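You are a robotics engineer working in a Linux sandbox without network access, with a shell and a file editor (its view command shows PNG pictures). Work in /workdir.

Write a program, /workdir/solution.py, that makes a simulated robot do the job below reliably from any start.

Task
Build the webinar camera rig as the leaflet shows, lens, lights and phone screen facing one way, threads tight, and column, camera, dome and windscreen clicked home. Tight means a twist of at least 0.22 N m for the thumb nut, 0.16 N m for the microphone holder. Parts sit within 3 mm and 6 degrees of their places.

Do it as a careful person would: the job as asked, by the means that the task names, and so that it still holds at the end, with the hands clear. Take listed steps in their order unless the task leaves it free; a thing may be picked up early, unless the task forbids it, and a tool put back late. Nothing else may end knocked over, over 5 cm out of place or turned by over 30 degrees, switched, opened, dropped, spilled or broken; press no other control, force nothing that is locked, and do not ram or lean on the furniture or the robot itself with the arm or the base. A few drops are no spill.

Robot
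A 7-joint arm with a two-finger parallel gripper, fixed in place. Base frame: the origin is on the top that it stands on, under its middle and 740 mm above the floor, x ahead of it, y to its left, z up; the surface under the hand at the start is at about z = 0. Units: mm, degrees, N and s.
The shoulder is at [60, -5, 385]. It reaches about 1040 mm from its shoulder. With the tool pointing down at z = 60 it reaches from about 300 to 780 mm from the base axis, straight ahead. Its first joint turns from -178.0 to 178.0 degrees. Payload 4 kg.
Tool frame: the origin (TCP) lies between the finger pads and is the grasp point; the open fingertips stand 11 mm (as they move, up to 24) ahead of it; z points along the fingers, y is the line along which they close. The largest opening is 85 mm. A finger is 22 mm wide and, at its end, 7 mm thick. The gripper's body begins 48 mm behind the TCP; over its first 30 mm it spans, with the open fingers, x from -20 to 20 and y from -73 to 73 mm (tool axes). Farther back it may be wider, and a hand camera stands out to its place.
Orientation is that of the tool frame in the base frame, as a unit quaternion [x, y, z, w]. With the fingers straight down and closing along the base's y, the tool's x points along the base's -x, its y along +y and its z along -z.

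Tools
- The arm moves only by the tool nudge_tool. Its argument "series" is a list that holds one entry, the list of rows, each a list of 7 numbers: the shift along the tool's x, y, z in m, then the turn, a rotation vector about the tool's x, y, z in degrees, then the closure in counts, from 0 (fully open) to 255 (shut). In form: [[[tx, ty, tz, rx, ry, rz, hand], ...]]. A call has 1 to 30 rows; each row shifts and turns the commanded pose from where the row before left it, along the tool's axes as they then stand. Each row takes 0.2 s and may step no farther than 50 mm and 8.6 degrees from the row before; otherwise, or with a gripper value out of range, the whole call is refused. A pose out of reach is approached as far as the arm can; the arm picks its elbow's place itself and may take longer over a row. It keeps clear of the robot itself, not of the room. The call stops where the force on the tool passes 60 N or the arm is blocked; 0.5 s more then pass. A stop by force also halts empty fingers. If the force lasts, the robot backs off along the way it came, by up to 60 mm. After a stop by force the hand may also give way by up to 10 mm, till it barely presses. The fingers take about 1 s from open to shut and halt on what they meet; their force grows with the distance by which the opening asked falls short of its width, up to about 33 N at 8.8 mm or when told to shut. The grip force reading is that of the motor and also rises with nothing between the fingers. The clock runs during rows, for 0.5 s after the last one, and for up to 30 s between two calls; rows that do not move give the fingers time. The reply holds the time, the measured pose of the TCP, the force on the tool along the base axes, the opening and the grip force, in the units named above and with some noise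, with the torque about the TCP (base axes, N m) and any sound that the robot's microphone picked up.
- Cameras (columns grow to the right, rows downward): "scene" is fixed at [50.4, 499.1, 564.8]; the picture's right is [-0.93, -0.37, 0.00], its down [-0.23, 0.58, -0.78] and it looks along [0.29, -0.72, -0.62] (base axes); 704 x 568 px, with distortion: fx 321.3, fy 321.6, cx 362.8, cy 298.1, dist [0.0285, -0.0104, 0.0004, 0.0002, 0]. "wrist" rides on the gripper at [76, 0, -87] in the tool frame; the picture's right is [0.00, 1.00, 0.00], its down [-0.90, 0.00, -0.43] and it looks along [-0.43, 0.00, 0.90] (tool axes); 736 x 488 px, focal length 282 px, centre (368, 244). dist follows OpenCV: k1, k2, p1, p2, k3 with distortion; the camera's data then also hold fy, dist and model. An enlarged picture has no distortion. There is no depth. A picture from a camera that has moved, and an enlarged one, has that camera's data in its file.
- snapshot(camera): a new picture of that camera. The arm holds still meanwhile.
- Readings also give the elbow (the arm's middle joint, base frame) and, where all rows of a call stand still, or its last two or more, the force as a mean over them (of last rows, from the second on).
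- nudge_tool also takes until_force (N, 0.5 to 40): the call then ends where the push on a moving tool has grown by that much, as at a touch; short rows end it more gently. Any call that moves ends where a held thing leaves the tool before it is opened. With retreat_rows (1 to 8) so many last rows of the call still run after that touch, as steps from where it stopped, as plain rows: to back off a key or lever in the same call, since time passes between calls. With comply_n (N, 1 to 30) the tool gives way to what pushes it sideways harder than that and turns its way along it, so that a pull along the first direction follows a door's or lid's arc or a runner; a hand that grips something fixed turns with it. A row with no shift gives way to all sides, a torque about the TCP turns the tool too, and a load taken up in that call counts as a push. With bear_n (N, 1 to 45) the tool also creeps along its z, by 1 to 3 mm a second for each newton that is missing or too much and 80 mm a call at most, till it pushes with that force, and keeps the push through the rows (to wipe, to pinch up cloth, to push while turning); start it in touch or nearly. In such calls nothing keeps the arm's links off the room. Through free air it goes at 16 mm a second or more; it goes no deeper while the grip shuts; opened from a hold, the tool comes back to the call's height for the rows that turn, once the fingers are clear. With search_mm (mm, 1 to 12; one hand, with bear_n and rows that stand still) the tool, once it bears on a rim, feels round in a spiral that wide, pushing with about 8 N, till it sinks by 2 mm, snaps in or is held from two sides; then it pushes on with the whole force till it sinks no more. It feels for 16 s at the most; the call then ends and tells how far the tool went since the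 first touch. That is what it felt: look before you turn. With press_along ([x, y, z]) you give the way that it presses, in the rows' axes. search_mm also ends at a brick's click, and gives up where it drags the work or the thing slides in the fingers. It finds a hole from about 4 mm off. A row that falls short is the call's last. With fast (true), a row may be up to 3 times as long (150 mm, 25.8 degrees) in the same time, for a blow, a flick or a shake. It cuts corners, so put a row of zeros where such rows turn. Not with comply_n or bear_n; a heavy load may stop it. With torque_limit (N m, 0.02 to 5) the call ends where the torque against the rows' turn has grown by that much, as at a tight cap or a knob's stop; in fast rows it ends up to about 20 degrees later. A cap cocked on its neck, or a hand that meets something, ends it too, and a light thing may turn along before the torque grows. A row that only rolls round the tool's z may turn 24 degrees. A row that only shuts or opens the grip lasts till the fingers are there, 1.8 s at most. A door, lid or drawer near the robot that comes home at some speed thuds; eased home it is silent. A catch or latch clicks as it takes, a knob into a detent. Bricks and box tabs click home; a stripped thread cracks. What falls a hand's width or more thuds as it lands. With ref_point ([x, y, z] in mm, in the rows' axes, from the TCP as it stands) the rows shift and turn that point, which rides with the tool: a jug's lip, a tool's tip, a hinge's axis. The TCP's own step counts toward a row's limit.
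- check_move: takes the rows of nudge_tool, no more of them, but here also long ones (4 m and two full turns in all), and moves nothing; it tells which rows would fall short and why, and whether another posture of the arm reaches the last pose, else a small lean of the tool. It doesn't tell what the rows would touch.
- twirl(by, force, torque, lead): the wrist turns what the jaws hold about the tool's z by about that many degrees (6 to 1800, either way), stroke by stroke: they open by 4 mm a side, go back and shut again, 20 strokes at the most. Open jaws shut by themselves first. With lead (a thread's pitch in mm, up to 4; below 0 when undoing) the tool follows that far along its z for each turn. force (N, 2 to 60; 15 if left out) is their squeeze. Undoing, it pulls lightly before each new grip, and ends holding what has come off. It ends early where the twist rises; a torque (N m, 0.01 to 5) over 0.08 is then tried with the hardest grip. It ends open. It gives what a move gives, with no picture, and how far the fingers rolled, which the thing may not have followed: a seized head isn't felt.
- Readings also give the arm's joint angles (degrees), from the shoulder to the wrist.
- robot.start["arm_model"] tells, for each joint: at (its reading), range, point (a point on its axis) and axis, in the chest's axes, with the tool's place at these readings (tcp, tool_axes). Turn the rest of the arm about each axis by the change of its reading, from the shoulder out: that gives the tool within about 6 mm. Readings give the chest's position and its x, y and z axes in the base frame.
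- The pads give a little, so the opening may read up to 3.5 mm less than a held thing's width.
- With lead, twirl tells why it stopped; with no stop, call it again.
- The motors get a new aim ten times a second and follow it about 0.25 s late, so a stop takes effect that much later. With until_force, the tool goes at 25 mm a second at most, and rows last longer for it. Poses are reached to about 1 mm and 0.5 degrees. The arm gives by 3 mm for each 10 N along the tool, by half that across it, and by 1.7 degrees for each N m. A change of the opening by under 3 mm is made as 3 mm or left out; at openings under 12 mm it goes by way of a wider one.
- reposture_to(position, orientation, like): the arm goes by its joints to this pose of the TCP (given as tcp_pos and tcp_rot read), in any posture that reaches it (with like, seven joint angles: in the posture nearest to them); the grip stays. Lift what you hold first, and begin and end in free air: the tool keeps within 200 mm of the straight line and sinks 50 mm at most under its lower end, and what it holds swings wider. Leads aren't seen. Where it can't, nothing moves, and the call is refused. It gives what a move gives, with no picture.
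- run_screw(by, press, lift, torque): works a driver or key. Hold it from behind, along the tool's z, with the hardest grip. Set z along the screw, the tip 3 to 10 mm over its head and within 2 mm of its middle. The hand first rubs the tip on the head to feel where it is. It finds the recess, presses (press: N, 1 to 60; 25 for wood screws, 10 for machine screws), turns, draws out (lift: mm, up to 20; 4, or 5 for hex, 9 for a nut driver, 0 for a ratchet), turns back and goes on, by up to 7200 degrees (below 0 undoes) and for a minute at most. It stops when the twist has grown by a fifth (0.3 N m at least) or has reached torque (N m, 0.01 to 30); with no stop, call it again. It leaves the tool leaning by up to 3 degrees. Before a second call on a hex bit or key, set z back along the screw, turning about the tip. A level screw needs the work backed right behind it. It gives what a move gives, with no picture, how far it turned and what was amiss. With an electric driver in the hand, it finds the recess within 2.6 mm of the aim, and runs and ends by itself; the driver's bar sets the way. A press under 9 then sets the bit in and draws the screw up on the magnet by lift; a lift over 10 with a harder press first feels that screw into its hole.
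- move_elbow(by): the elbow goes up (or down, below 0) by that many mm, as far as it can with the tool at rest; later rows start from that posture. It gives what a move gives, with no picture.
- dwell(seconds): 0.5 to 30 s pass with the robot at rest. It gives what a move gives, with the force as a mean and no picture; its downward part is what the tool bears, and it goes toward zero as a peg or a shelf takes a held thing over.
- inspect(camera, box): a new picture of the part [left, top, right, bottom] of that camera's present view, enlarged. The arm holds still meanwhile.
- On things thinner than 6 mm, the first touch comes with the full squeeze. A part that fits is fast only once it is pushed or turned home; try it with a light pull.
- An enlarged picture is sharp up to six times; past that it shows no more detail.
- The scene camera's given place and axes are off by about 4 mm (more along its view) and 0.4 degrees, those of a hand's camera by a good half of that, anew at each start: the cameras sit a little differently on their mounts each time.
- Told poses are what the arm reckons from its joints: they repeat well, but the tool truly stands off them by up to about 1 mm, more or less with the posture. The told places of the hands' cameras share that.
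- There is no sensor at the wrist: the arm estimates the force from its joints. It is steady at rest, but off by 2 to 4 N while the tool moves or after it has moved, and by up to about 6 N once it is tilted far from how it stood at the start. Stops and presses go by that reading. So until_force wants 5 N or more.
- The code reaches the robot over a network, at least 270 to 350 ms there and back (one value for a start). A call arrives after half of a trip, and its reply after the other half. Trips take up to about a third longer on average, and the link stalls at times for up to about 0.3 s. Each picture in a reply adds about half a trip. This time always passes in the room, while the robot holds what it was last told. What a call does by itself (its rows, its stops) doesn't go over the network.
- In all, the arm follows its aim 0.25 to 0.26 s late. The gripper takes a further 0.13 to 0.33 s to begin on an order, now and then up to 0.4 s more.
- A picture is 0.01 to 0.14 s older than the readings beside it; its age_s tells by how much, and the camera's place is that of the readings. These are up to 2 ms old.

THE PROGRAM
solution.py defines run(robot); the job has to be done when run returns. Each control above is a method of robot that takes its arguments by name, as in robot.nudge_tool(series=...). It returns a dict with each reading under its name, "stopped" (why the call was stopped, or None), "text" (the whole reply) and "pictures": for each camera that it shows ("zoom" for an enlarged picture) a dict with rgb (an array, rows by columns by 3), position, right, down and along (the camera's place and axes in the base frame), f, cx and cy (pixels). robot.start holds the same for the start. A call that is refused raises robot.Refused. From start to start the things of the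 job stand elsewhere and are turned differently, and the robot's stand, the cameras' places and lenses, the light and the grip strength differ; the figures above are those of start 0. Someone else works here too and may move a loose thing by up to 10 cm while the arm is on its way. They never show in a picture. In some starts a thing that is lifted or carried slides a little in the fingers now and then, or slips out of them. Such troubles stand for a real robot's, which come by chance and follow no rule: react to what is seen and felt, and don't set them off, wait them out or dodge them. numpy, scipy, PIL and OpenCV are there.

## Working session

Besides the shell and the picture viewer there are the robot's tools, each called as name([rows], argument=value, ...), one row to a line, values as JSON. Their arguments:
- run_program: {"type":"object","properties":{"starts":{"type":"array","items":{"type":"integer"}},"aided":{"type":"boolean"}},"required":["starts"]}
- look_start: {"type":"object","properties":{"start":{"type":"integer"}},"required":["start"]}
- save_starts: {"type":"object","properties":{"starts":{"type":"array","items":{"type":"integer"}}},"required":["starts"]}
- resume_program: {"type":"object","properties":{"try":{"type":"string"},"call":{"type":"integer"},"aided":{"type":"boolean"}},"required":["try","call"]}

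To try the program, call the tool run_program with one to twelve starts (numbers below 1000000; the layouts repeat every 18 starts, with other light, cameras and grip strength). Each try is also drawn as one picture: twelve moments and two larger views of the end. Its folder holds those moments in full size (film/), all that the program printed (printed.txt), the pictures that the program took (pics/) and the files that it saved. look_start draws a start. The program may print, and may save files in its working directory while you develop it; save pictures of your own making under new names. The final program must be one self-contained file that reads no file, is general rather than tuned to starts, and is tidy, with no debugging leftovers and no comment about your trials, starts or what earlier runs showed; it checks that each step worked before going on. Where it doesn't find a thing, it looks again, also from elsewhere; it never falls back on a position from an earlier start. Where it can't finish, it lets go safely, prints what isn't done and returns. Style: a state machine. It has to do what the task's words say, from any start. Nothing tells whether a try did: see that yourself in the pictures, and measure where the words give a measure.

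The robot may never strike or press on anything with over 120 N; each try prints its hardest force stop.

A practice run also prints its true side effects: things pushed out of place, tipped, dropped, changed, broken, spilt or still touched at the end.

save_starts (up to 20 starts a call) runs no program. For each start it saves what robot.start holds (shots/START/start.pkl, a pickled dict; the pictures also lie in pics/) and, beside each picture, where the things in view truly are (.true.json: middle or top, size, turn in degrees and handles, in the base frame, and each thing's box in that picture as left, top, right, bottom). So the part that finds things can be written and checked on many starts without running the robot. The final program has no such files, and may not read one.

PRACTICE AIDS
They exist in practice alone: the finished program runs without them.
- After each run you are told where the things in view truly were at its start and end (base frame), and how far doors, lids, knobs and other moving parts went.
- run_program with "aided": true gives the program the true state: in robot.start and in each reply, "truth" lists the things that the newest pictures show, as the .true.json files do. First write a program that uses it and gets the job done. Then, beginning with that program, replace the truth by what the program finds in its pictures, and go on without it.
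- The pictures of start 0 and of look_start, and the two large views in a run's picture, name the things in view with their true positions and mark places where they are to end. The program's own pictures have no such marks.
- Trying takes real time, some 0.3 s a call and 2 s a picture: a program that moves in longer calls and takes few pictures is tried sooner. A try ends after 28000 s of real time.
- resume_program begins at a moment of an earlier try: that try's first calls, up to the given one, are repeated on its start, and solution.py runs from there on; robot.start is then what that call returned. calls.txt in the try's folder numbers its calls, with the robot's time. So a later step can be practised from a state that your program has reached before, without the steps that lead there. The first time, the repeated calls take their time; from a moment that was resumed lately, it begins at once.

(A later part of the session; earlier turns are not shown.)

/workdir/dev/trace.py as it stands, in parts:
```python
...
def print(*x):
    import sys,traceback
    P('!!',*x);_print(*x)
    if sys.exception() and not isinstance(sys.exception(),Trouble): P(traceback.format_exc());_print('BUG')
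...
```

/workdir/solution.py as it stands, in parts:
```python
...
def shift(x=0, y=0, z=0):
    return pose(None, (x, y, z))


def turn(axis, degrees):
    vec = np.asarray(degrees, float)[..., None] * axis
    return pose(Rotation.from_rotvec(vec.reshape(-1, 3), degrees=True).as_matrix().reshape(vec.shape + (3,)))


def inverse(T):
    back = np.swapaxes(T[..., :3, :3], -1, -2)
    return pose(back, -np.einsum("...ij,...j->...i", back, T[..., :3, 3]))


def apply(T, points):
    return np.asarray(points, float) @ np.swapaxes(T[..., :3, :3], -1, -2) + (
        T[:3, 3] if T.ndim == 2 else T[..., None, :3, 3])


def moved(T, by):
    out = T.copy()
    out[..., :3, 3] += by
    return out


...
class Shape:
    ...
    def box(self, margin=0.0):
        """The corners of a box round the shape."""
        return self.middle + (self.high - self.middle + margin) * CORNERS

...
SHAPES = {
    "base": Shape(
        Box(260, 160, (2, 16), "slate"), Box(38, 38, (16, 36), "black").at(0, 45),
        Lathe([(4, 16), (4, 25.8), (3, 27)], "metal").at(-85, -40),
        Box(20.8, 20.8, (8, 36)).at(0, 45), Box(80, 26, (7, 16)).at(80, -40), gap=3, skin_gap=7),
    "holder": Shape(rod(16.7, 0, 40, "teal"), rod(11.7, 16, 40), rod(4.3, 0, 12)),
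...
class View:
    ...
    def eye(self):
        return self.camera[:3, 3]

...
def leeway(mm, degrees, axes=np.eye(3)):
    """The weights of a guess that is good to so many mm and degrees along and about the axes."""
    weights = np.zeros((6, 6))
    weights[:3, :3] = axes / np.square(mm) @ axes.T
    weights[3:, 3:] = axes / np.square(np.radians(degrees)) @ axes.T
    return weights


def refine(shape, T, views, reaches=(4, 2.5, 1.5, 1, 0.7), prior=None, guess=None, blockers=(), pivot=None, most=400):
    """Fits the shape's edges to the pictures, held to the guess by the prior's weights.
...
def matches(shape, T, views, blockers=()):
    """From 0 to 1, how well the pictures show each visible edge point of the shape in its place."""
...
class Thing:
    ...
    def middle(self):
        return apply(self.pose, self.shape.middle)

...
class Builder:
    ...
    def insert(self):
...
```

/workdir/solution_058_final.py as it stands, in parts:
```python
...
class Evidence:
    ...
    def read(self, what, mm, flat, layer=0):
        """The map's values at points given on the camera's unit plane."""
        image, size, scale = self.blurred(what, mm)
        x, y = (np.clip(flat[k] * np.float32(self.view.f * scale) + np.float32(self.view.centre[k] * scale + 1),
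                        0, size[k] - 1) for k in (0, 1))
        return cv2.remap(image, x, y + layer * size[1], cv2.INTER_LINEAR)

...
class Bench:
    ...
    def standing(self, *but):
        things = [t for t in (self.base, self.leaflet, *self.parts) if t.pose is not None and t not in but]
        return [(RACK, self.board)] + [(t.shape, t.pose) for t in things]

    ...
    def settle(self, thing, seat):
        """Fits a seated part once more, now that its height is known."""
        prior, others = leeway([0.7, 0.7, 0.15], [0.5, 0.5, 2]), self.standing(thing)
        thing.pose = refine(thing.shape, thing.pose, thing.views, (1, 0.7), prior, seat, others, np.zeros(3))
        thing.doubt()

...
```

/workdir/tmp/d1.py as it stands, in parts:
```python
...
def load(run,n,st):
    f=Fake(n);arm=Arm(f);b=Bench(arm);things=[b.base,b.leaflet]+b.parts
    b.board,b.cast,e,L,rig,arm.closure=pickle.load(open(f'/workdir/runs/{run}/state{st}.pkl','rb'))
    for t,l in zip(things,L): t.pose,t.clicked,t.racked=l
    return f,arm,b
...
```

```bash
cd /workdir; cat > tmp/yaw125.py <<'EOF'
import sys, json, glob, os
sys.path.insert(0,'/workdir')
import numpy as np, cv2
import solution as S
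from PIL import Image
run=sys.argv[1]
lo,hi=int(sys.argv[2]),int(sys.argv[3])
col=np.array([float(v) for v in sys.argv[4].split(',')])  # column x,y, yaw
seat=S.shift(col[0],col[1],0)@S.turn(S.Z,col[2])
class M: fix=np.eye(4)
shape=S.SHAPES['crossbar']
seat=S.moved(seat,(149-shape.middle[2])*S.Z)
print(shape.middle, seat[:3,3])
files=sorted(glob.glob(f'runs/{run}/pics/*_zoom.json'))
for f in files:
    n=int(os.path.basename(f)[:3])
    if not lo<=n<=hi: continue
    p=json.load(open(f)); p['rgb']=np.array(Image.open(f[:-5]+'.png').convert('RGB'))
    v=S.View(p,None,0,M)
    tool=v.told@S.inverse(S.EYE)
    v=S.View(p,tool,40,M)
    pts=S.apply(seat,shape.box())
    try:
        best=None
        for y in (0,-3):
            T=S.refine(shape,seat@S.turn(S.Z,y),[v],(4,2.5,1.5,1,0.7),S.leeway([1.5,1.5,1],[0.5,0.5,3]))
            m=S.matches(shape,T,[v],[])
            if len(m)>60 and (best is None or m.mean()>best[0]): best=(m.mean(),len(m),T)
        if best:
            T=best[2]; L=S.inverse(seat)@T
            print(n, 'yaw %.2f'%np.degrees(np.arctan2(L[1,0],L[0,0])), np.round(L[:3,3],1), 'agree %.2f n=%d'%best[:2])
    except Exception as e: print(n,e)
EOF
OMP_NUM_THREADS=1 timeout 200 python3 tmp/yaw125.py 058_start125 180 400 340,255,180
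```

```text
[  0. -30.   9.] [340. 255. 140.]
182 yaw -3.55 [ 0.6 -1.7  0.3] agree 0.39 n=229
183 yaw -3.22 [-0.9 -1.2  0. ] agree 0.32 n=313
188 yaw -3.25 [-1.   0.2 -0.9] agree 0.39 n=203
189 yaw -3.62 [ 0.2  0.3 -0.4] agree 0.44 n=245
193 yaw -2.86 [-0.3  1.2 -0.8] agree 0.37 n=210
194 yaw -2.97 [-0.3  0.9 -0.4] agree 0.44 n=244
200 yaw -2.28 [ 0.2  2.5 -1.1] agree 0.49 n=319
205 yaw -0.68 [ 0.9  5.9 -0.2] agree 0.40 n=194
206 yaw -3.39 [ 0.4  0.8 -0.3] agree 0.51 n=347
208 yaw -3.06 [-2.6  2.3 -0.2] agree 0.83 n=527
209 yaw -3.04 [ 0.3  1.9 -0.2] agree 0.70 n=218
222 yaw -3.48 [ 0.7  1.  -1. ] agree 0.75 n=110
223 yaw 1.22 [-0.8  0.7 -0.5] agree 0.55 n=88
230 yaw -3.34 [0.5 1.5 0.1] agree 0.77 n=84
231 yaw 0.15 [ 0.7  0.  -0.9] agree 0.41 n=104
234 yaw 1.88 [-0.  -0.8  0.3] agree 0.28 n=105
250 yaw 0.09 [ 0.1 -0.2 -0.3] agree 0.29 n=116
256 yaw 0.46 [-0.5  0.1  0.1] agree 0.30 n=114
261 yaw 0.10 [-0.8 -0.4  0.2] agree 0.30 n=110
269 yaw 2.88 [0.5 0.9 0.2] agree 0.29 n=128
270 yaw -3.33 [ 3.   3.7 -1.5] agree 0.82 n=76
273 yaw -1.93 [ 1.   1.4 -0.8] agree 0.46 n=130
290 yaw -3.52 [-0.5  0.1 -1.1] agree 0.41 n=129
291 yaw -3.10 [ 4.2  2.5 -1.7] agree 0.82 n=93
294 yaw 1.62 [1.4 0.  0.1] agree 0.38 n=140
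310 yaw -3.29 [ 4.6  1.5 -1.8] agree 0.63 n=136
315 yaw -3.37 [0.8 2.7 2.9] agree 0.38 n=119
326 yaw -2.72 [0.5 1.9 1.5] agree 0.35 n=160
329 yaw -3.23 [-0.3 -0.8 -0.1] agree 0.39 n=212
330 yaw -3.11 [-0.8 -1.2 -0.2] agree 0.33 n=112
359 yaw 1.90 [-1.2 -0.4  0. ] agree 0.32 n=111
360 yaw -3.30 [-1.8 -0.4 -1.4] agree 0.62 n=173
377 yaw -2.84 [-1.4 -0.7 -0.7] agree 0.44 n=330
378 yaw 0.49 [ 0.5  1.  -0. ] agree 0.38 n=92
385 yaw -0.35 [0.4 0.4 0. ] agree 0.43 n=397
386 yaw -0.95 [-2.5 -0.1 -0.4] agree 0.48 n=121
388 yaw -3.25 [-0.8 -0.5 -0.5] agree 0.61 n=251
```

```bash
cd /workdir; python3 - <<'EOF'
from PIL import Image
ims=[Image.open(f'runs/058_start125/pics/{n:03d}_zoom.png').convert('RGB') for n in (167,168,170,171,182,183,193,194,200,205,206,208)]
W=Image.new('RGB',(4*490,3*325))
for i,m in enumerate(ims): W.paste(m.resize((490,325)),((i%4)*490,(i//4)*325))
W.save('tmp/m125.png')
EOF
grep -n '"column"' src/*.py | head; grep -n '"crossbar"' src/*.py | head -20
```

```text
src/c_parts.py:11:    "column": Shape(
src/c_parts.py:61:         "camera": [shift(-210, -15, 9)], "column": [shift(-200, 90, 8)], "microphone": [shift(-300, 90, 8)]}
src/j_finding.py:10:    "holder": ("teal", tilts(0, 25, 90, 155, 180)), "column": (None, tilts(0, 86)),
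src/k_bench.py:4:       "camera", "light", "light", "column", "microphone"]
src/l_grasps.py:27:    "column": (140, 90, [Pinch(1, 20, 20, (40, 120))]),
src/l_grasps.py:276:RESTS = {"holder": [Z, X], "column": tilts(86.3), "crossbar": [Z], "washer": [Z], "nut": [Z, X],
src/m_steps.py:17:    Step("column", "column", "base", (0, 45, 8), 28, 2, click=32),
src/m_steps.py:18:    Step("crossbar", "crossbar", "column", (0, 0, 124), 31),
src/m_steps.py:19:    Step("washer", "washer", "column", (0, 0, 134), 21, 7),
src/m_steps.py:20:    Step("thumb nut", "nut", "column", (0, 0, 139), 16, 6.5, twist=0.22),
src/c_parts.py:14:    "crossbar": Shape(
src/c_parts.py:59:HOMES = {"crossbar": [shift(0, -82, 20)], "washer": [shift(-190, -115, 16)], "phone": [shift(320, 85, 8)],
src/c_parts.py:62:RACKED = ("crossbar", "washer", "phone", "diffuser")
src/j_finding.py:11:    "crossbar": ("blue", [Z, -Z]), "washer": ("white", tilts(0, 25, 90)), "nut": ("orange", tilts(0, 25, 90)),
src/j_finding.py:181:LANDMARKS = [(SHAPES["crossbar"], HOMES["crossbar"][0]), (SHAPES["base"], BASE_ON_BOARD), (RACK, np.eye(4))]
src/j_finding.py:203:    boards = bars @ inverse(HOMES["crossbar"][0])
src/j_finding.py:204:    boards = boards[np.argsort(-scores(SHAPES["crossbar"], bars, evidence, 9, stride=3))[:3000]]
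src/k_bench.py:3:KIT = ["crossbar", "phone", "diffuser", "diffuser", "washer", "holder", "nut", "windscreen", "dome", "cradle",
src/k_bench.py:160:                flat = shape in (MAT, self.base.shape) or (shape is SHAPES["crossbar"] and T[2, 3] > 100)
src/l_grasps.py:28:    "crossbar": (130, 360, [Pinch(0, 40, (-75, -15), (0, 10)), Pinch(1, (20, 75), 30, (0, 10)),
src/l_grasps.py:276:RESTS = {"holder": [Z, X], "column": tilts(86.3), "crossbar": [Z], "washer": [Z], "nut": [Z, X],
src/m_steps.py:18:    Step("crossbar", "crossbar", "column", (0, 0, 124), 31),
src/m_steps.py:21:    Step("camera", "camera", "crossbar", (0, -58, 1), 9, 2, click=32),
src/m_steps.py:23:    Step("left light", "light", "crossbar", (-115, 0, 1), 17),
src/m_steps.py:24:    Step("right light", "light", "crossbar", (115, 0, 1), 17),
```

View /workdir/tmp/m125.png

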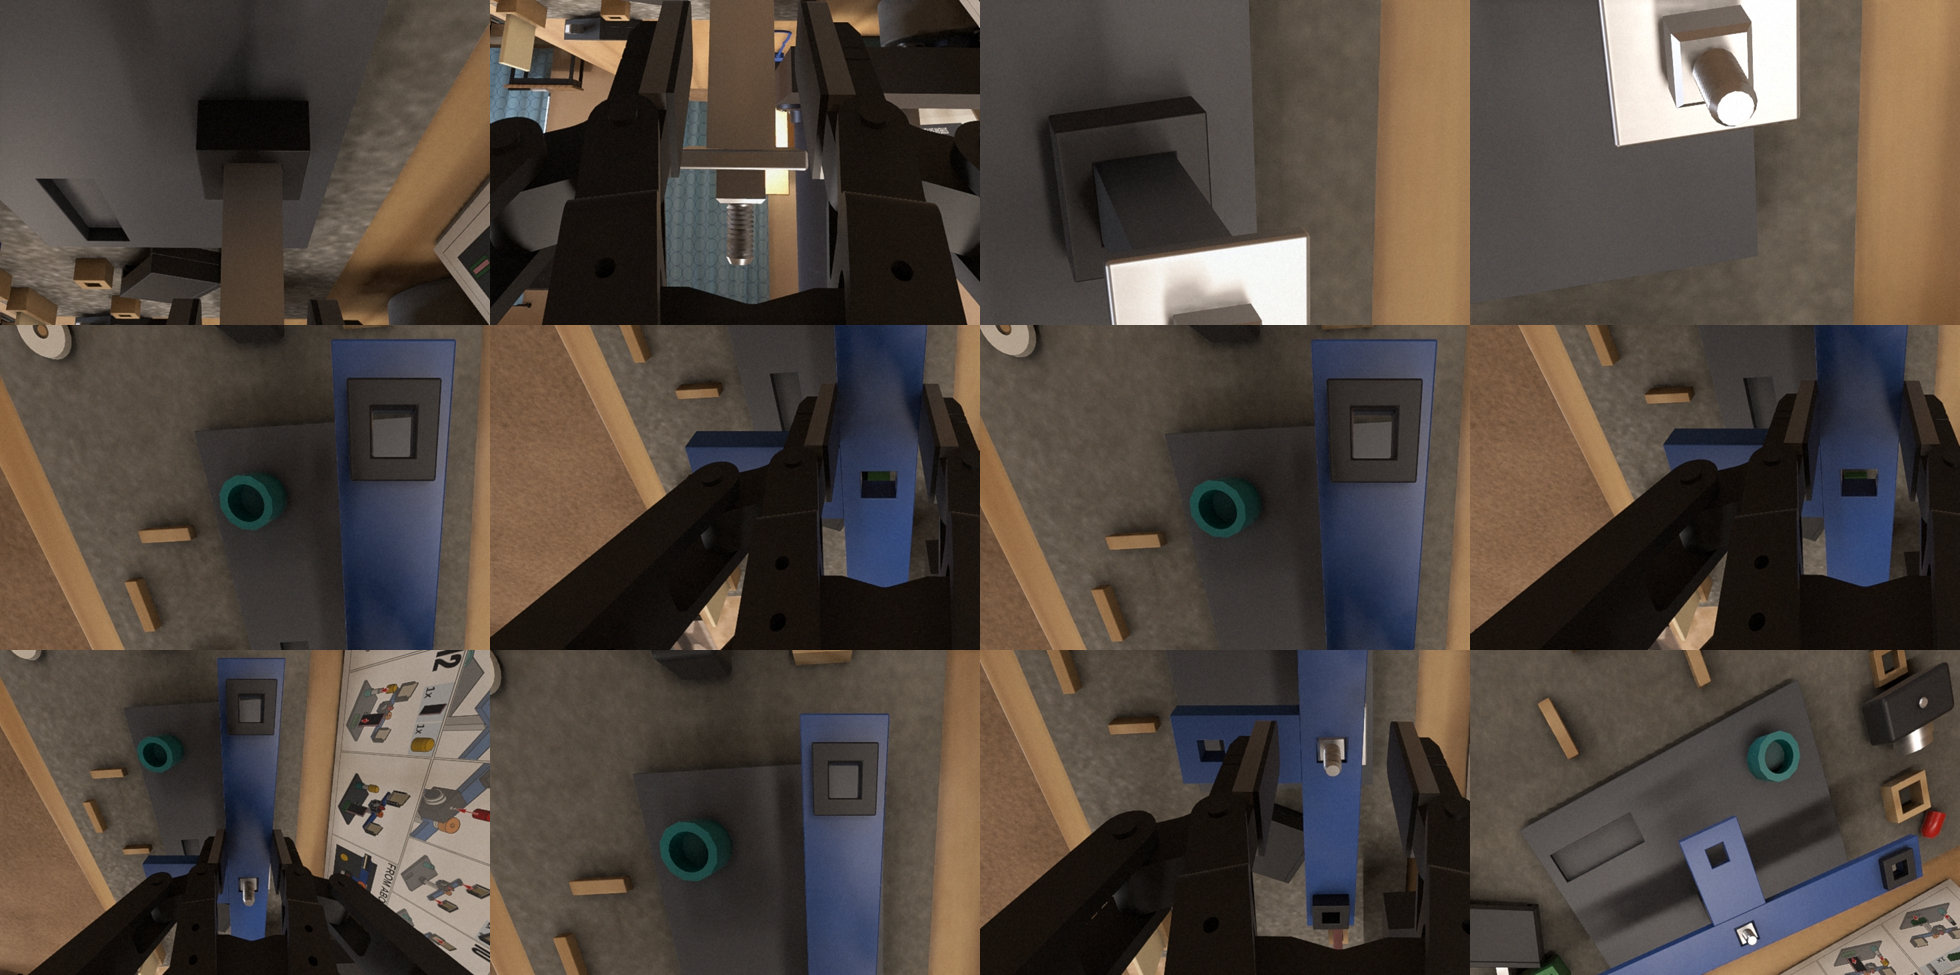

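```bash
cd /workdir; sed -n 1,30p src/c_parts.py; cat > tmp/yaw125b.py <<'EOF'
import sys, json, glob, os
sys.path.insert(0,'/workdir')
import numpy as np, cv2
import solution as S
from PIL import Image
run='058_start125'
class M: fix=np.eye(4)
def view(n):
    f=f'runs/{run}/pics/{n:03d}_zoom.json'
    p=json.load(open(f)); p['rgb']=np.array(Image.open(f[:-5]+'.png').convert('RGB'))
    v=S.View(p,None,0,M)
    return S.View(p,v.told@S.inverse(S.EYE),40,M)
shape=S.SHAPES['column']
seat=S.shift(340,255,90-shape.middle[2])@S.turn(S.Z,180)
for ns in ([167],[168],[170],[171],[170,171],[167,168,170,171],[222],[223],[230],[231],[233],[234],[250],[251]):
    vs=[view(n) for n in ns]
    for y in (0,-3):
        T=S.refine(shape,seat@S.turn(S.Z,y),vs,(4,2.5,1.5,1,0.7),S.leeway([1.5,1.5,1],[0.5,0.5,3]),pivot=np.zeros(3))
        m=S.matches(shape,T,vs,[]); L=S.inverse(seat)@T
        print(ns,y,'yaw %.2f'%np.degrees(np.arctan2(L[1,0],L[0,0])), np.round(L[:3,3],1), 'agree %.2f n=%d'%(m.mean() if len(m) else 0,len(m)))
EOF
OMP_NUM_THREADS=1 timeout 200 python3 tmp/yaw125b.py; grep -n "def refine" -A45 src/*.py | cut -d- -f3-; grep -n "def leeway" -A6 src/*.py; grep -n "def nearest_spin" -A10 src/*.py
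```

```text
# ------------------------------------------------------------------- parts
# Each part's frame: origin under its middle as built in, z up, the front towards -y.

FORWARD = turn(X, 90)
SHAPES = {
    "base": Shape(
        Box(260, 160, (2, 16), "slate"), Box(38, 38, (16, 36), "black").at(0, 45),
        Lathe([(4, 16), (4, 25.8), (3, 27)], "metal").at(-85, -40),
        Box(20.8, 20.8, (8, 36)).at(0, 45), Box(80, 26, (7, 16)).at(80, -40), gap=3, skin_gap=7),
    "holder": Shape(rod(16.7, 0, 40, "teal"), rod(11.7, 16, 40), rod(4.3, 0, 12)),
    "column": Shape(
        Box(20, 20, (0, 120), "metal"), Box(35.6, 35.6, (120, 124), "metal"), Box(14, 14, (124, 132), "metal"),
        Lathe([(4, 132), (4, 154), (3.2, 155)], "metal")),
    "crossbar": Shape(
        Box(270, 30, (0, 10), "blue"), Box(40, (-75, -15), (0, 10), "blue"),
        Box(22, 22, (10, 18), "black").at(-115), Box(22, 22, (10, 18), "black").at(115),
        Box(14.8, 14.8, (0, 10)), Box(12.6, 12.6, (0, 10)).at(0, -58),
        Box(11, 11, (0, 18)).at(-115), Box(11, 11, (0, 18)).at(115), gap=2.5, skin_gap=5),
    "washer": Shape(rod(14, 0, 5, "white"), rod(4.5, 0, 5), skin_gap=3),
    "nut": Shape(rod(16.7, 4, 18, "orange"), rod(9, 0, 4, "orange"), rod(4.3, 0, 18)),
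    "camera": Shape(
        RoundedBox(58, 34, (9, 49), 4, "black"), Box(12, 12, (0, 9), "metal"),
        Lathe([(3.6, 49), (3.6, 55), (2.6, 56)], "metal"),
        rod(16, 17, 25, "metal", shift(z=29) @ FORWARD), rod(14.5, 25, 32, "metal", shift(z=29) @ FORWARD)),
    "dome": Shape(Lathe([(8.9, 0), (8.9, 18.2), (4.9, 23)], "red"), rod(3.7, 0, 9), gap=1.5, skin_gap=3),
    "light": Shape(
        Box(74, (-2, 12), (23, 73), "black"), Box(74, 24, (17, 23), "black"), Box(10, 10, (0, 17), "metal"),
        *(Box(5, (-12, -2), (23, 73), "black").at(x) for x in (-34.5, 34.5)),
        *(Box(5, (-12, -7.6), (23, 73), "black").at(x) for x in (-29.5, 29.5)),
        Box(59.6, (-2, -1), (24.7, 71.2), "lamp"), seams=True),
[167] 0 yaw -2.13 [ 0.2 -0.   0.6] agree 0.47 n=146
[167] -3 yaw -2.90 [0.3 0.9 0.3] agree 0.46 n=148
[168] 0 yaw 5.66 [ 0.4 -1.7  1.4] agree 0.38 n=257
[168] -3 yaw -1.71 [0.1 0.1 1.3] agree 0.39 n=210
[170] 0 yaw -0.14 [-0.3 -0.1  0.1] agree 0.34 n=220
[170] -3 yaw -2.03 [-0.3 -0.7  0.1] agree 0.32 n=221
[171] 0 yaw 1.84 [-0.2  0.7 -0.1] agree 0.26 n=160
[171] -3 yaw -10.29 [-0.4  0.4  0.1] agree 0.24 n=156
[170, 171] 0 yaw 0.49 [-0.3 -0.3  0.1] agree 0.29 n=382
[170, 171] -3 yaw -6.69 [ 0.2 -1.7 -0.1] agree 0.29 n=390
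[167, 168, 170, 171] 0 yaw 2.62 [-0.6  0.5  1.3] agree 0.31 n=766
[167, 168, 170, 171] -3 yaw -4.31 [-0.1  0.2  1.2] agree 0.32 n=773
[222] 0 yaw -0.25 [ 2.6  2.8 -0.3] agree 0.36 n=331
[222] -3 yaw -5.94 [ 3.4  1.6 -0.3] agree 0.30 n=327
[223] 0 yaw -2.80 [-0.2 -0.3  0.1] agree 0.22 n=69
[223] -3 yaw -6.07 [-0.3 -0.6 -0.4] agree 0.29 n=80
[230] 0 yaw 1.00 [ 2.8  3.2 -0.3] agree 0.40 n=280
[230] -3 yaw 0.09 [ 3.   3.3 -0.2] agree 0.39 n=281
[231] 0 yaw 0.40 [-0.6 -1.6  0.4] agree 0.36 n=116
[231] -3 yaw -5.75 [ 0.5  0.1 -0.1] agree 0.33 n=113
[233] 0 yaw 0.06 [ 0.2 -1.5 -0.1] agree 0.22 n=35
[233] -3 yaw -4.89 [-0.7 -0.2 -0.1] agree 0.19 n=38
[234] 0 yaw -4.43 [1.6 0.2 0.1] agree 0.18 n=291
[234] -3 yaw -7.22 [ 0.9  0.3 -0. ] agree 0.17 n=287
[250] 0 yaw -3.23 [-0.8  0.5 -0.2] agree 0.35 n=264
[250] -3 yaw -3.26 [-1.   0.5 -0.2] agree 0.35 n=263
[251] 0 yaw 2.69 [-0.9  0.2 -0.4] agree 0.30 n=53
[251] -3 yaw 2.64 [-1.   0.3 -0.4] agree 0.30 n=53
src/e_views.py:185:def refine(shape, T, views, reaches=(4, 2.5, 1.5, 1, 0.7), prior=None, guess=None, blockers=(), pivot=None, most=400):
    """Fits the shape's edges to the pictures, held to the guess by the prior's weights.

    The shape's size is a seventh unknown, so that an outline that is a little off isn't taken for a change in depth.
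    """
    prior = np.pad(leeway(15, 25) if prior is None else prior, (0, 1))
    prior[6, 6] = (shape.radius / 0.4) ** 2
    guess = T if guess is None else guess
    pivot = shape.middle if pivot is None else pivot
    for reach in reaches:
        seen = [(view, edges_in_view(shape, T, view, blockers, most)) for view in views]
        for _ in range(2):
            centre = apply(T, pivot)
            turned = Rotation.from_matrix(T[:3, :3] @ guess[:3, :3].T).as_rotvec()
            A, b = prior.copy(), -prior @ np.r_[centre - apply(guess, pivot), turned, 0]
            for view, index in seen:
                if len(index) > 5:
                    J, gap, weight = edge_equations(shape, T, view, index, reach, centre)
                    J = np.column_stack([J, np.sum(J[:, :3] @ T[:3, :3] * (shape.edge[index] - shape.middle), 1)])
                    A += J.T * weight @ J
                    b += J.T @ (weight * gap)
            T = nudged(T, centre, np.linalg.solve(A, b)[:6])
    return T


def matches(shape, T, views, blockers=()):
    """From 0 to 1, how well the pictures show each visible edge point of the shape in its place."""
    found = [[]]
    for view in views:
        index = edges_in_view(shape, T, view, blockers, 1000)
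        if len(index) > 5:
            gap, trust = measure_edges(shape, T, view, index, 1.5)[2:4]
            found.append(trust * np.exp(-2 * gap ** 2))
    return np.concatenate(found)


def agreement(shape, T, views, blockers=()):
    """The share of the shape's visible edges that the pictures show in their places."""
    found = matches(shape, T, views, blockers)
    return found.sum() / (len(found) + 10)


def supports(shape, poses, views, blockers=()):
    """For rival poses: the edges that speak for each, less those that it asks for in vain."""
    found = [matches(shape, T, views, blockers) for T in poses]
    return np.array([np.sum(m - 0.4) for m in found]) / (np.mean([len(m) for m in found]) + 10)
src/e_views.py:177:def leeway(mm, degrees, axes=np.eye(3)):
src/e_views.py-178-    """The weights of a guess that is good to so many mm and degrees along and about the axes."""
src/e_views.py-179-    weights = np.zeros((6, 6))
src/e_views.py-180-    weights[:3, :3] = axes / np.square(mm) @ axes.T
src/e_views.py-181-    weights[3:, 3:] = axes / np.square(np.radians(degrees)) @ axes.T
src/e_views.py-182-    return weights
src/e_views.py-183-
src/l_grasps.py:113:def nearest_spin(kind, T, like):
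src/l_grasps.py-114-    """The pose, turned in a way that leaves the part the same, that is most like another."""
src/l_grasps.py-115-    poses = T @ spins(kind)
src/l_grasps.py-116-    return poses[turn_between(poses, like).argmin()]
src/l_grasps.py-117-
src/l_grasps.py-118-
src/l_grasps.py-119-def alike(kind, A, B):
src/l_grasps.py-120-    return np.linalg.norm((A - B)[:3, 3]) < 20 and turn_between(nearest_spin(kind, A, B), B) < 15
src/l_grasps.py-121-
src/l_grasps.py-122-
src/l_grasps.py-123-def misfit(shape, seat, T):
```

```bash
cd /workdir; python3 - <<'EOF'
p='src/k_bench.py'
s=open(p).read()
a='''        """Fits a seated part once more, now that its height is known."""
        prior, others = leeway([0.7, 0.7, 0.15], [0.5, 0.5, 2]), self.standing(thing)
'''
b='''        """Fits a seated part once more, now that its height is known; the slim column is turned as its socket is."""
        play = 0.02 if thing.kind == "column" else 2
        prior, others = leeway([0.7, 0.7, 0.15], [0.5, 0.5, play]), self.standing(thing)
'''
assert s.count(a)==1
open(p,'w').write(s.replace(a,b))
EOF
python3 dev/build.py; diff solution.py solution_058_final.py; awk 'length>120' solution.py | wc -l
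cat >> tmp/yaw125b.py <<'EOF'
print('---')
vs=[view(n) for n in (167,168,170,171)]
for play in (2,0.02):
    T=S.refine(shape,seat@S.turn(S.Z,-4),vs,(1,0.7),S.leeway([0.7,0.7,0.15],[0.5,0.5,play]),seat,(),np.zeros(3))
    L=S.inverse(seat)@T; print(play,'yaw %.2f'%np.degrees(np.arctan2(L[1,0],L[0,0])), np.round(L[:3,3],2))
EOF
OMP_NUM_THREADS=1 timeout 200 python3 tmp/yaw125b.py | tail -3
```

```text
2977 lines
2029,2031c2029,2030
<         """Fits a seated part once more, now that its height is known; the slim column is turned as its socket is."""
<         play = 0.02 if thing.kind == "column" else 2
<         prior, others = leeway([0.7, 0.7, 0.15], [0.5, 0.5, play]), self.standing(thing)
---
>         """Fits a seated part once more, now that its height is known."""
>         prior, others = leeway([0.7, 0.7, 0.15], [0.5, 0.5, 2]), self.standing(thing)
0
---
2 yaw -4.34 [-0.02 -0.03  0.01]
0.02 yaw 0.00 [-0.29  0.24  0.05]
```

run_program(starts=[81,82,83,85,86,89])

```text
start 81: the program ran to its end; ended at 1574 s after 598 calls; force stops 0; side effects: none; picture: runs/059_start81/film.png
truly, at the start (base frame, mm): crossbar middle [390.0, 507.0, 29.0], turned 180.0 degrees; thick washer middle [580.0, 510.0, 19.0], turned 180.0 degrees; video light middle [-28.0, 421.0, 17.0], turned 40.0 degrees; diffuser middle [180.0, 515.0, 41.0], turned 180.0 degrees; video light middle [133.0, 371.0, 20.0], turned 158.0 degrees; diffuser middle [70.0, 515.0, 41.0], turned 180.0 degrees; pencil microphone middle [487.0, 237.0, 52.0], turned -11.0 degrees; phone cradle middle [180.0, 310.0, 25.0], turned 180.0 degrees; pink phone middle [70.0, 310.0, 75.0], turned 180.0 degrees; square column middle [687.0, 359.0, 23.0], turned -16.0 degrees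; thumb nut middle [761.0, 454.0, 17.0], turned -53.0 degrees; small camera middle [587.0, 390.0, 36.0], turned 131.0 degrees; signal dome middle [840.0, 319.0, 9.0], turned 53.0 degrees; microphone holder middle [719.0, 238.0, 28.0], turned 159.0 degrees; foam windscreen middle [742.0, 542.0, 29.0], turned 63.0 degrees; rig base middle [390.0, 350.0, 26.0], turned 180.0 degrees
truly, at the end (base frame, mm): crossbar middle [390.0, 335.0, 149.0], turned -180.0 degrees; thick washer middle [390.0, 306.0, 153.0], turned -10.0 degrees; video light middle [276.0, 305.0, 178.0], turned -180.0 degrees; diffuser middle [507.0, 310.0, 197.0], turned 0.0 degrees; video light middle [506.0, 306.0, 178.0], turned -180.0 degrees; diffuser middle [276.0, 310.0, 197.0], turned 0.0 degrees; pencil microphone middle [475.0, 391.0, 84.0], turned 151.0 degrees; phone cradle middle [311.0, 391.0, 32.0], turned -180.0 degrees; pink phone middle [311.0, 392.0, 91.0], turned -180.0 degrees; square column middle [390.0, 305.0, 90.0], turned -180.0 degrees; thumb nut middle [390.0, 305.0, 164.0], turned -155.0 degrees; small camera middle [390.0, 371.0, 169.0], turned 180.0 degrees; signal dome middle [390.0, 363.0, 202.0], turned 8.0 degrees; microphone holder middle [475.0, 390.0, 44.0], turned -37.0 degrees; foam windscreen middle [475.0, 391.0, 123.0], turned -81.0 degrees; rig base middle [390.0, 350.0, 26.0], turned -180.0 degrees
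microphone holder: the part has moved
right light: the part has left the fingers
right light: the part has slipped out
The rig is built.

start 82: the program ran to its end; ended at 1886 s after 813 calls; force stops 0; side effects: none; picture: runs/059_start82/film.png
truly, at the start (base frame, mm): crossbar middle [390.0, 507.0, 29.0], turned 180.0 degrees; thick washer middle [580.0, 510.0, 19.0], turned 180.0 degrees; video light middle [162.0, 573.0, 18.0], turned -171.0 degrees; diffuser middle [180.0, 515.0, 41.0], turned 180.0 degrees; video light middle [74.0, 357.0, 20.0], turned 150.0 degrees; diffuser middle [70.0, 515.0, 41.0], turned 180.0 degrees; pencil microphone middle [641.0, 321.0, 52.0], turned 131.0 degrees; phone cradle middle [190.0, 353.0, 25.0], turned 18.0 degrees; pink phone middle [70.0, 310.0, 75.0], turned 180.0 degrees; square column middle [575.0, 452.0, 27.0], turned 120.0 degrees; thumb nut middle [711.0, 397.0, 17.0], turned 69.0 degrees; small camera middle [647.0, 549.0, 36.0], turned -57.0 degrees; signal dome middle [560.0, 317.0, 17.0], turned -30.0 degrees; microphone holder middle [700.0, 269.0, 28.0], turned 94.0 degrees; foam windscreen middle [837.0, 312.0, 18.0], turned 93.0 degrees; rig parts board middle [390.0, 395.0, 15.0], turned 180.0 degrees
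truly, at the end (base frame, mm): crossbar middle [390.0, 333.0, 149.0], turned -175.0 degrees; thick washer middle [393.0, 304.0, 153.0], turned -32.0 degrees; video light middle [508.0, 314.0, 178.0], turned -175.0 degrees; diffuser middle [507.0, 318.0, 197.0], turned 5.0 degrees; video light middle [278.0, 293.0, 178.0], turned -175.0 degrees; diffuser middle [278.0, 298.0, 197.0], turned 6.0 degrees; pencil microphone middle [470.0, 396.0, 84.0], turned 73.0 degrees; phone cradle middle [305.0, 380.0, 32.0], turned 5.0 degrees; pink phone middle [305.0, 381.0, 91.0], turned -174.0 degrees; square column middle [393.0, 303.0, 90.0], turned 95.0 degrees; thumb nut middle [393.0, 303.0, 164.0], turned -31.0 degrees; small camera middle [387.0, 369.0, 169.0], turned -175.0 degrees; signal dome middle [387.0, 361.0, 202.0], turned 128.0 degrees; microphone holder middle [470.0, 396.0, 44.0], turned -76.0 degrees; foam windscreen middle [470.0, 396.0, 123.0], turned 31.0 degrees; rig parts board middle [390.0, 395.0, 15.0], turned 180.0 degrees
column: the part has left the fingers
column: the part has slipped out
column: the part doesn't go in
dome: the fingers closed to 0.0 mm
dome: the part isn't to be seen
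left light: the part has left the fingers
left light: the part has slipped out
The rig is built.

start 83: the program ran to its end; ended at 1754 s after 796 calls; force stops 0; side effects: none; picture: runs/059_start83/film.png
truly, at the start (base frame, mm): crossbar middle [340.0, 507.0, 29.0], turned 180.0 degrees; thick washer middle [530.0, 510.0, 19.0], turned 180.0 degrees; video light middle [-81.0, 461.0, 18.0], turned 10.0 degrees; diffuser middle [130.0, 515.0, 41.0], turned 180.0 degrees; video light middle [-12.0, 392.0, 20.0], turned -2.0 degrees; diffuser middle [20.0, 515.0, 41.0], turned 180.0 degrees; pencil microphone middle [587.0, 271.0, 52.0], turned -61.0 degrees; phone cradle middle [140.0, 331.0, 25.0], turned -15.0 degrees; pink phone middle [20.0, 310.0, 75.0], turned 180.0 degrees; square column middle [644.0, 450.0, 23.0], turned 148.0 degrees; thumb nut middle [571.0, 570.0, 10.0], turned -55.0 degrees; small camera middle [654.0, 370.0, 36.0], turned -151.0 degrees; signal dome middle [694.0, 207.0, 9.0], turned -170.0 degrees; microphone holder middle [702.0, 281.0, 28.0], turned 94.0 degrees; foam windscreen middle [785.0, 484.0, 18.0], turned -92.0 degrees; rig leaflet middle [354.0, 68.0, 133.0], turned -169.0 degrees
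truly, at the end (base frame, mm): crossbar middle [340.0, 335.0, 149.0], turned -180.0 degrees; thick washer middle [340.0, 305.0, 153.0], turned -136.0 degrees; video light middle [225.0, 304.0, 178.0], turned -180.0 degrees; diffuser middle [455.0, 309.0, 197.0], turned 0.0 degrees; video light middle [455.0, 305.0, 178.0], turned -180.0 degrees; diffuser middle [225.0, 309.0, 197.0], turned -180.0 degrees; pencil microphone middle [426.0, 391.0, 84.0], turned -90.0 degrees; phone cradle middle [261.0, 391.0, 32.0], turned 0.0 degrees; pink phone middle [262.0, 391.0, 91.0], turned -180.0 degrees; square column middle [340.0, 305.0, 90.0], turned 0.0 degrees; thumb nut middle [340.0, 305.0, 164.0], turned 124.0 degrees; small camera middle [340.0, 371.0, 169.0], turned 179.0 degrees; signal dome middle [340.0, 363.0, 202.0], turned 28.0 degrees; microphone holder middle [425.0, 390.0, 44.0], turned -38.0 degrees; foam windscreen middle [426.0, 391.0, 123.0], turned -129.0 degrees; rig leaflet middle [354.0, 68.0, 133.0], turned -169.0 degrees
camera: the part has left the fingers
camera: the part has slipped out
phone: the part sits 3.3 mm aside, 0.5 mm high and 3.7 degrees askew
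windscreen: the part isn't on its seat
windscreen: the part isn't to be seen
The rig is built.

start 85: the program ran to its end; ended at 1648 s after 686 calls; force stops 0; side effects: none; picture: runs/059_start85/film.png
truly, at the start (base frame, mm): crossbar middle [390.0, 507.0, 29.0], turned 180.0 degrees; thick washer middle [580.0, 510.0, 19.0], turned 180.0 degrees; video light middle [-31.0, 471.0, 19.0], turned -152.0 degrees; diffuser middle [180.0, 515.0, 41.0], turned 180.0 degrees; video light middle [136.0, 371.0, 20.0], turned -13.0 degrees; diffuser middle [70.0, 515.0, 41.0], turned 180.0 degrees; pencil microphone middle [594.0, 470.0, 52.0], turned -178.0 degrees; phone cradle middle [180.0, 310.0, 25.0], turned 180.0 degrees; pink phone middle [70.0, 310.0, 75.0], turned 180.0 degrees; square column middle [613.0, 235.0, 23.0], turned 3.0 degrees; thumb nut middle [811.0, 455.0, 10.0], turned -177.0 degrees; small camera middle [669.0, 521.0, 36.0], turned 6.0 degrees; signal dome middle [641.0, 289.0, 17.0], turned 122.0 degrees; microphone holder middle [727.0, 376.0, 28.0], turned -67.0 degrees; foam windscreen middle [598.0, 575.0, 25.0], turned -12.0 degrees; red lead middle [-203.0, 320.0, 3.0]
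truly, at the end (base frame, mm): crossbar middle [390.0, 335.0, 149.0], turned -180.0 degrees; video light middle [275.0, 305.0, 178.0], turned 180.0 degrees; diffuser middle [506.0, 310.0, 197.0], turned 0.0 degrees; video light middle [505.0, 305.0, 178.0], turned -180.0 degrees; diffuser middle [274.0, 310.0, 197.0], turned 0.0 degrees; pencil microphone middle [476.0, 390.0, 84.0], turned 120.0 degrees; phone cradle middle [311.0, 390.0, 32.0], turned -180.0 degrees; pink phone middle [311.0, 390.0, 91.0], turned -180.0 degrees; thumb nut middle [390.0, 305.0, 164.0], turned 95.0 degrees; small camera middle [390.0, 371.0, 169.0], turned -180.0 degrees; signal dome middle [390.0, 363.0, 202.0], turned 170.0 degrees; microphone holder middle [475.0, 390.0, 44.0], turned -138.0 degrees; foam windscreen middle [476.0, 390.0, 123.0], turned -161.0 degrees; red lead middle [-203.0, 320.0, 3.0]
looking: the arm fell short on its way (stopped in row 1: the arm was blocked (arm near the robot's body); the commanded pose is now the measured one)
left light: the part has left the fingers
left light: the part has slipped out
right light: the part has left the fingers
right light: the part has slipped out
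right light: the arm fell short on its way (stopped in row 4: the arm was blocked (forearm on the robot's body); the commanded pose is now the measured one)
The rig is built.

start 86: the program ran to its end; ended at 1364 s after 605 calls; force stops 0; side effects: none; picture: runs/059_start86/film.png
truly, at the start (base frame, mm): crossbar middle [340.0, 457.0, 29.0], turned 180.0 degrees; thick washer middle [530.0, 460.0, 19.0], turned 180.0 degrees; video light middle [103.0, 391.0, 33.0], turned 155.0 degrees; diffuser middle [130.0, 465.0, 41.0], turned 180.0 degrees; video light middle [-27.0, 318.0, 20.0], turned 34.0 degrees; diffuser middle [20.0, 465.0, 41.0], turned 180.0 degrees; pencil microphone middle [683.0, 235.0, 52.0], turned -18.0 degrees; phone cradle middle [130.0, 260.0, 25.0], turned 180.0 degrees; pink phone middle [20.0, 260.0, 75.0], turned 180.0 degrees; square column middle [649.0, 376.0, 23.0], turned -8.0 degrees; thumb nut middle [587.0, 264.0, 17.0], turned 149.0 degrees; small camera middle [688.0, 492.0, 36.0], turned 103.0 degrees; signal dome middle [745.0, 427.0, 17.0], turned -149.0 degrees; microphone holder middle [600.0, 189.0, 28.0], turned 16.0 degrees; foam windscreen middle [768.0, 262.0, 24.0], turned -21.0 degrees; rig leaflet middle [381.0, 36.0, 133.0], turned -175.0 degrees
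truly, at the end (base frame, mm): crossbar middle [340.0, 285.0, 149.0], turned -180.0 degrees; video light middle [455.0, 255.0, 178.0], turned -179.0 degrees; diffuser middle [456.0, 260.0, 197.0], turned 1.0 degrees; video light middle [225.0, 254.0, 178.0], turned -180.0 degrees; diffuser middle [225.0, 258.0, 197.0], turned 0.0 degrees; pencil microphone middle [426.0, 340.0, 84.0], turned -123.0 degrees; phone cradle middle [260.0, 341.0, 32.0], turned 180.0 degrees; pink phone middle [261.0, 341.0, 91.0], turned -180.0 degrees; square column middle [340.0, 255.0, 90.0], turned 0.0 degrees; thumb nut middle [340.0, 255.0, 164.0], turned 122.0 degrees; small camera middle [340.0, 320.0, 169.0], turned -179.0 degrees; signal dome middle [340.0, 313.0, 202.0], turned 114.0 degrees; microphone holder middle [425.0, 340.0, 44.0], turned 34.0 degrees; foam windscreen middle [426.0, 340.0, 123.0], turned -128.0 degrees; rig leaflet middle [381.0, 36.0, 133.0], turned -175.0 degrees; rig base middle [340.0, 300.0, 26.0], turned 180.0 degrees
The rig is built.

start 89: the program ran to its end; ended at 1681 s after 758 calls; force stops 0; side effects: none; picture: runs/059_start89/film.png
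truly, at the start (base frame, mm): crossbar middle [340.0, 457.0, 29.0], turned 180.0 degrees; thick washer middle [530.0, 460.0, 19.0], turned 180.0 degrees; video light middle [132.0, 307.0, 20.0], turned 151.0 degrees; diffuser middle [130.0, 465.0, 41.0], turned 180.0 degrees; video light middle [-70.0, 417.0, 20.0], turned -49.0 degrees; diffuser middle [20.0, 465.0, 41.0], turned 180.0 degrees; pencil microphone middle [642.0, 136.0, 11.0], turned 0.0 degrees; phone cradle middle [130.0, 260.0, 25.0], turned 180.0 degrees; pink phone middle [20.0, 260.0, 75.0], turned 180.0 degrees; square column middle [727.0, 502.0, 21.0], turned 0.0 degrees; thumb nut middle [600.0, 506.0, 17.0], turned -49.0 degrees; small camera middle [546.0, 318.0, 36.0], turned 2.0 degrees; signal dome middle [563.0, 217.0, 17.0], turned 144.0 degrees; microphone holder middle [609.0, 359.0, 28.0], turned 4.0 degrees; foam windscreen middle [650.0, 290.0, 29.0], turned -83.0 degrees; rig leaflet middle [375.0, 40.0, 133.0], turned -177.0 degrees
truly, at the end (base frame, mm): crossbar middle [340.0, 285.0, 149.0], turned -179.0 degrees; thick washer middle [341.0, 256.0, 153.0], turned -46.0 degrees; video light middle [455.0, 256.0, 178.0], turned -180.0 degrees; diffuser middle [455.0, 261.0, 197.0], turned 0.0 degrees; video light middle [226.0, 254.0, 178.0], turned -180.0 degrees; diffuser middle [226.0, 259.0, 197.0], turned -180.0 degrees; pencil microphone middle [426.0, 340.0, 84.0], turned -5.0 degrees; phone cradle middle [261.0, 341.0, 32.0], turned 180.0 degrees; pink phone middle [261.0, 341.0, 91.0], turned 179.0 degrees; square column middle [340.0, 255.0, 90.0], turned 1.0 degrees; thumb nut middle [340.0, 255.0, 164.0], turned 135.0 degrees; small camera middle [340.0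, 321.0, 169.0], turned -179.0 degrees; signal dome middle [340.0, 313.0, 202.0], turned 170.0 degrees; microphone holder middle [425.0, 340.0, 44.0], turned -161.0 degrees; foam windscreen middle [426.0, 340.0, 123.0], turned 68.0 degrees; rig leaflet middle [375.0, 40.0, 133.0], turned -177.0 degrees
column: the part isn't to be seen
column: the part isn't to be seen
column: the part isn't to be seen
column: the part isn't to be seen
column: the part isn't to be seen
windscreen: the part isn't on its seat
windscreen: the part isn't to be seen
The rig is built.
```

```bash
cd /workdir; python3 - <<'EOF'
from PIL import Image
names=['059_start81','059_start82','059_start83','059_start85','059_start86','059_start89']
W=Image.new('RGB',(2*1000,3*400))
for i,n in enumerate(names):
    m=Image.open(f'runs/{n}/film.png').convert('RGB')
    a=m.crop((72,600,568,1000)); b=m.crop((700,600,1204,1000))
    W.paste(a,((i%2)*1000,(i//2)*400)); W.paste(b,((i%2)*1000+496,(i//2)*400))
W.save('tmp/ends059.png')
import glob,os
W=Image.new('RGB',(3*660,2*520))
for i,n in enumerate(names):
    fs=sorted(glob.glob(f'runs/{n}/pics/*_zoom.png'),key=lambda f:int(os.path.basename(f).split('_')[0]))[-4:]
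    for k,f in enumerate(fs):
        W.paste(Image.open(f).convert('RGB').resize((330,260)),((i%3)*660+(k%2)*330,(i//3)*520+(k//2)*260))
W.save('tmp/last059.png')
EOF
```

```text
(no output)
```

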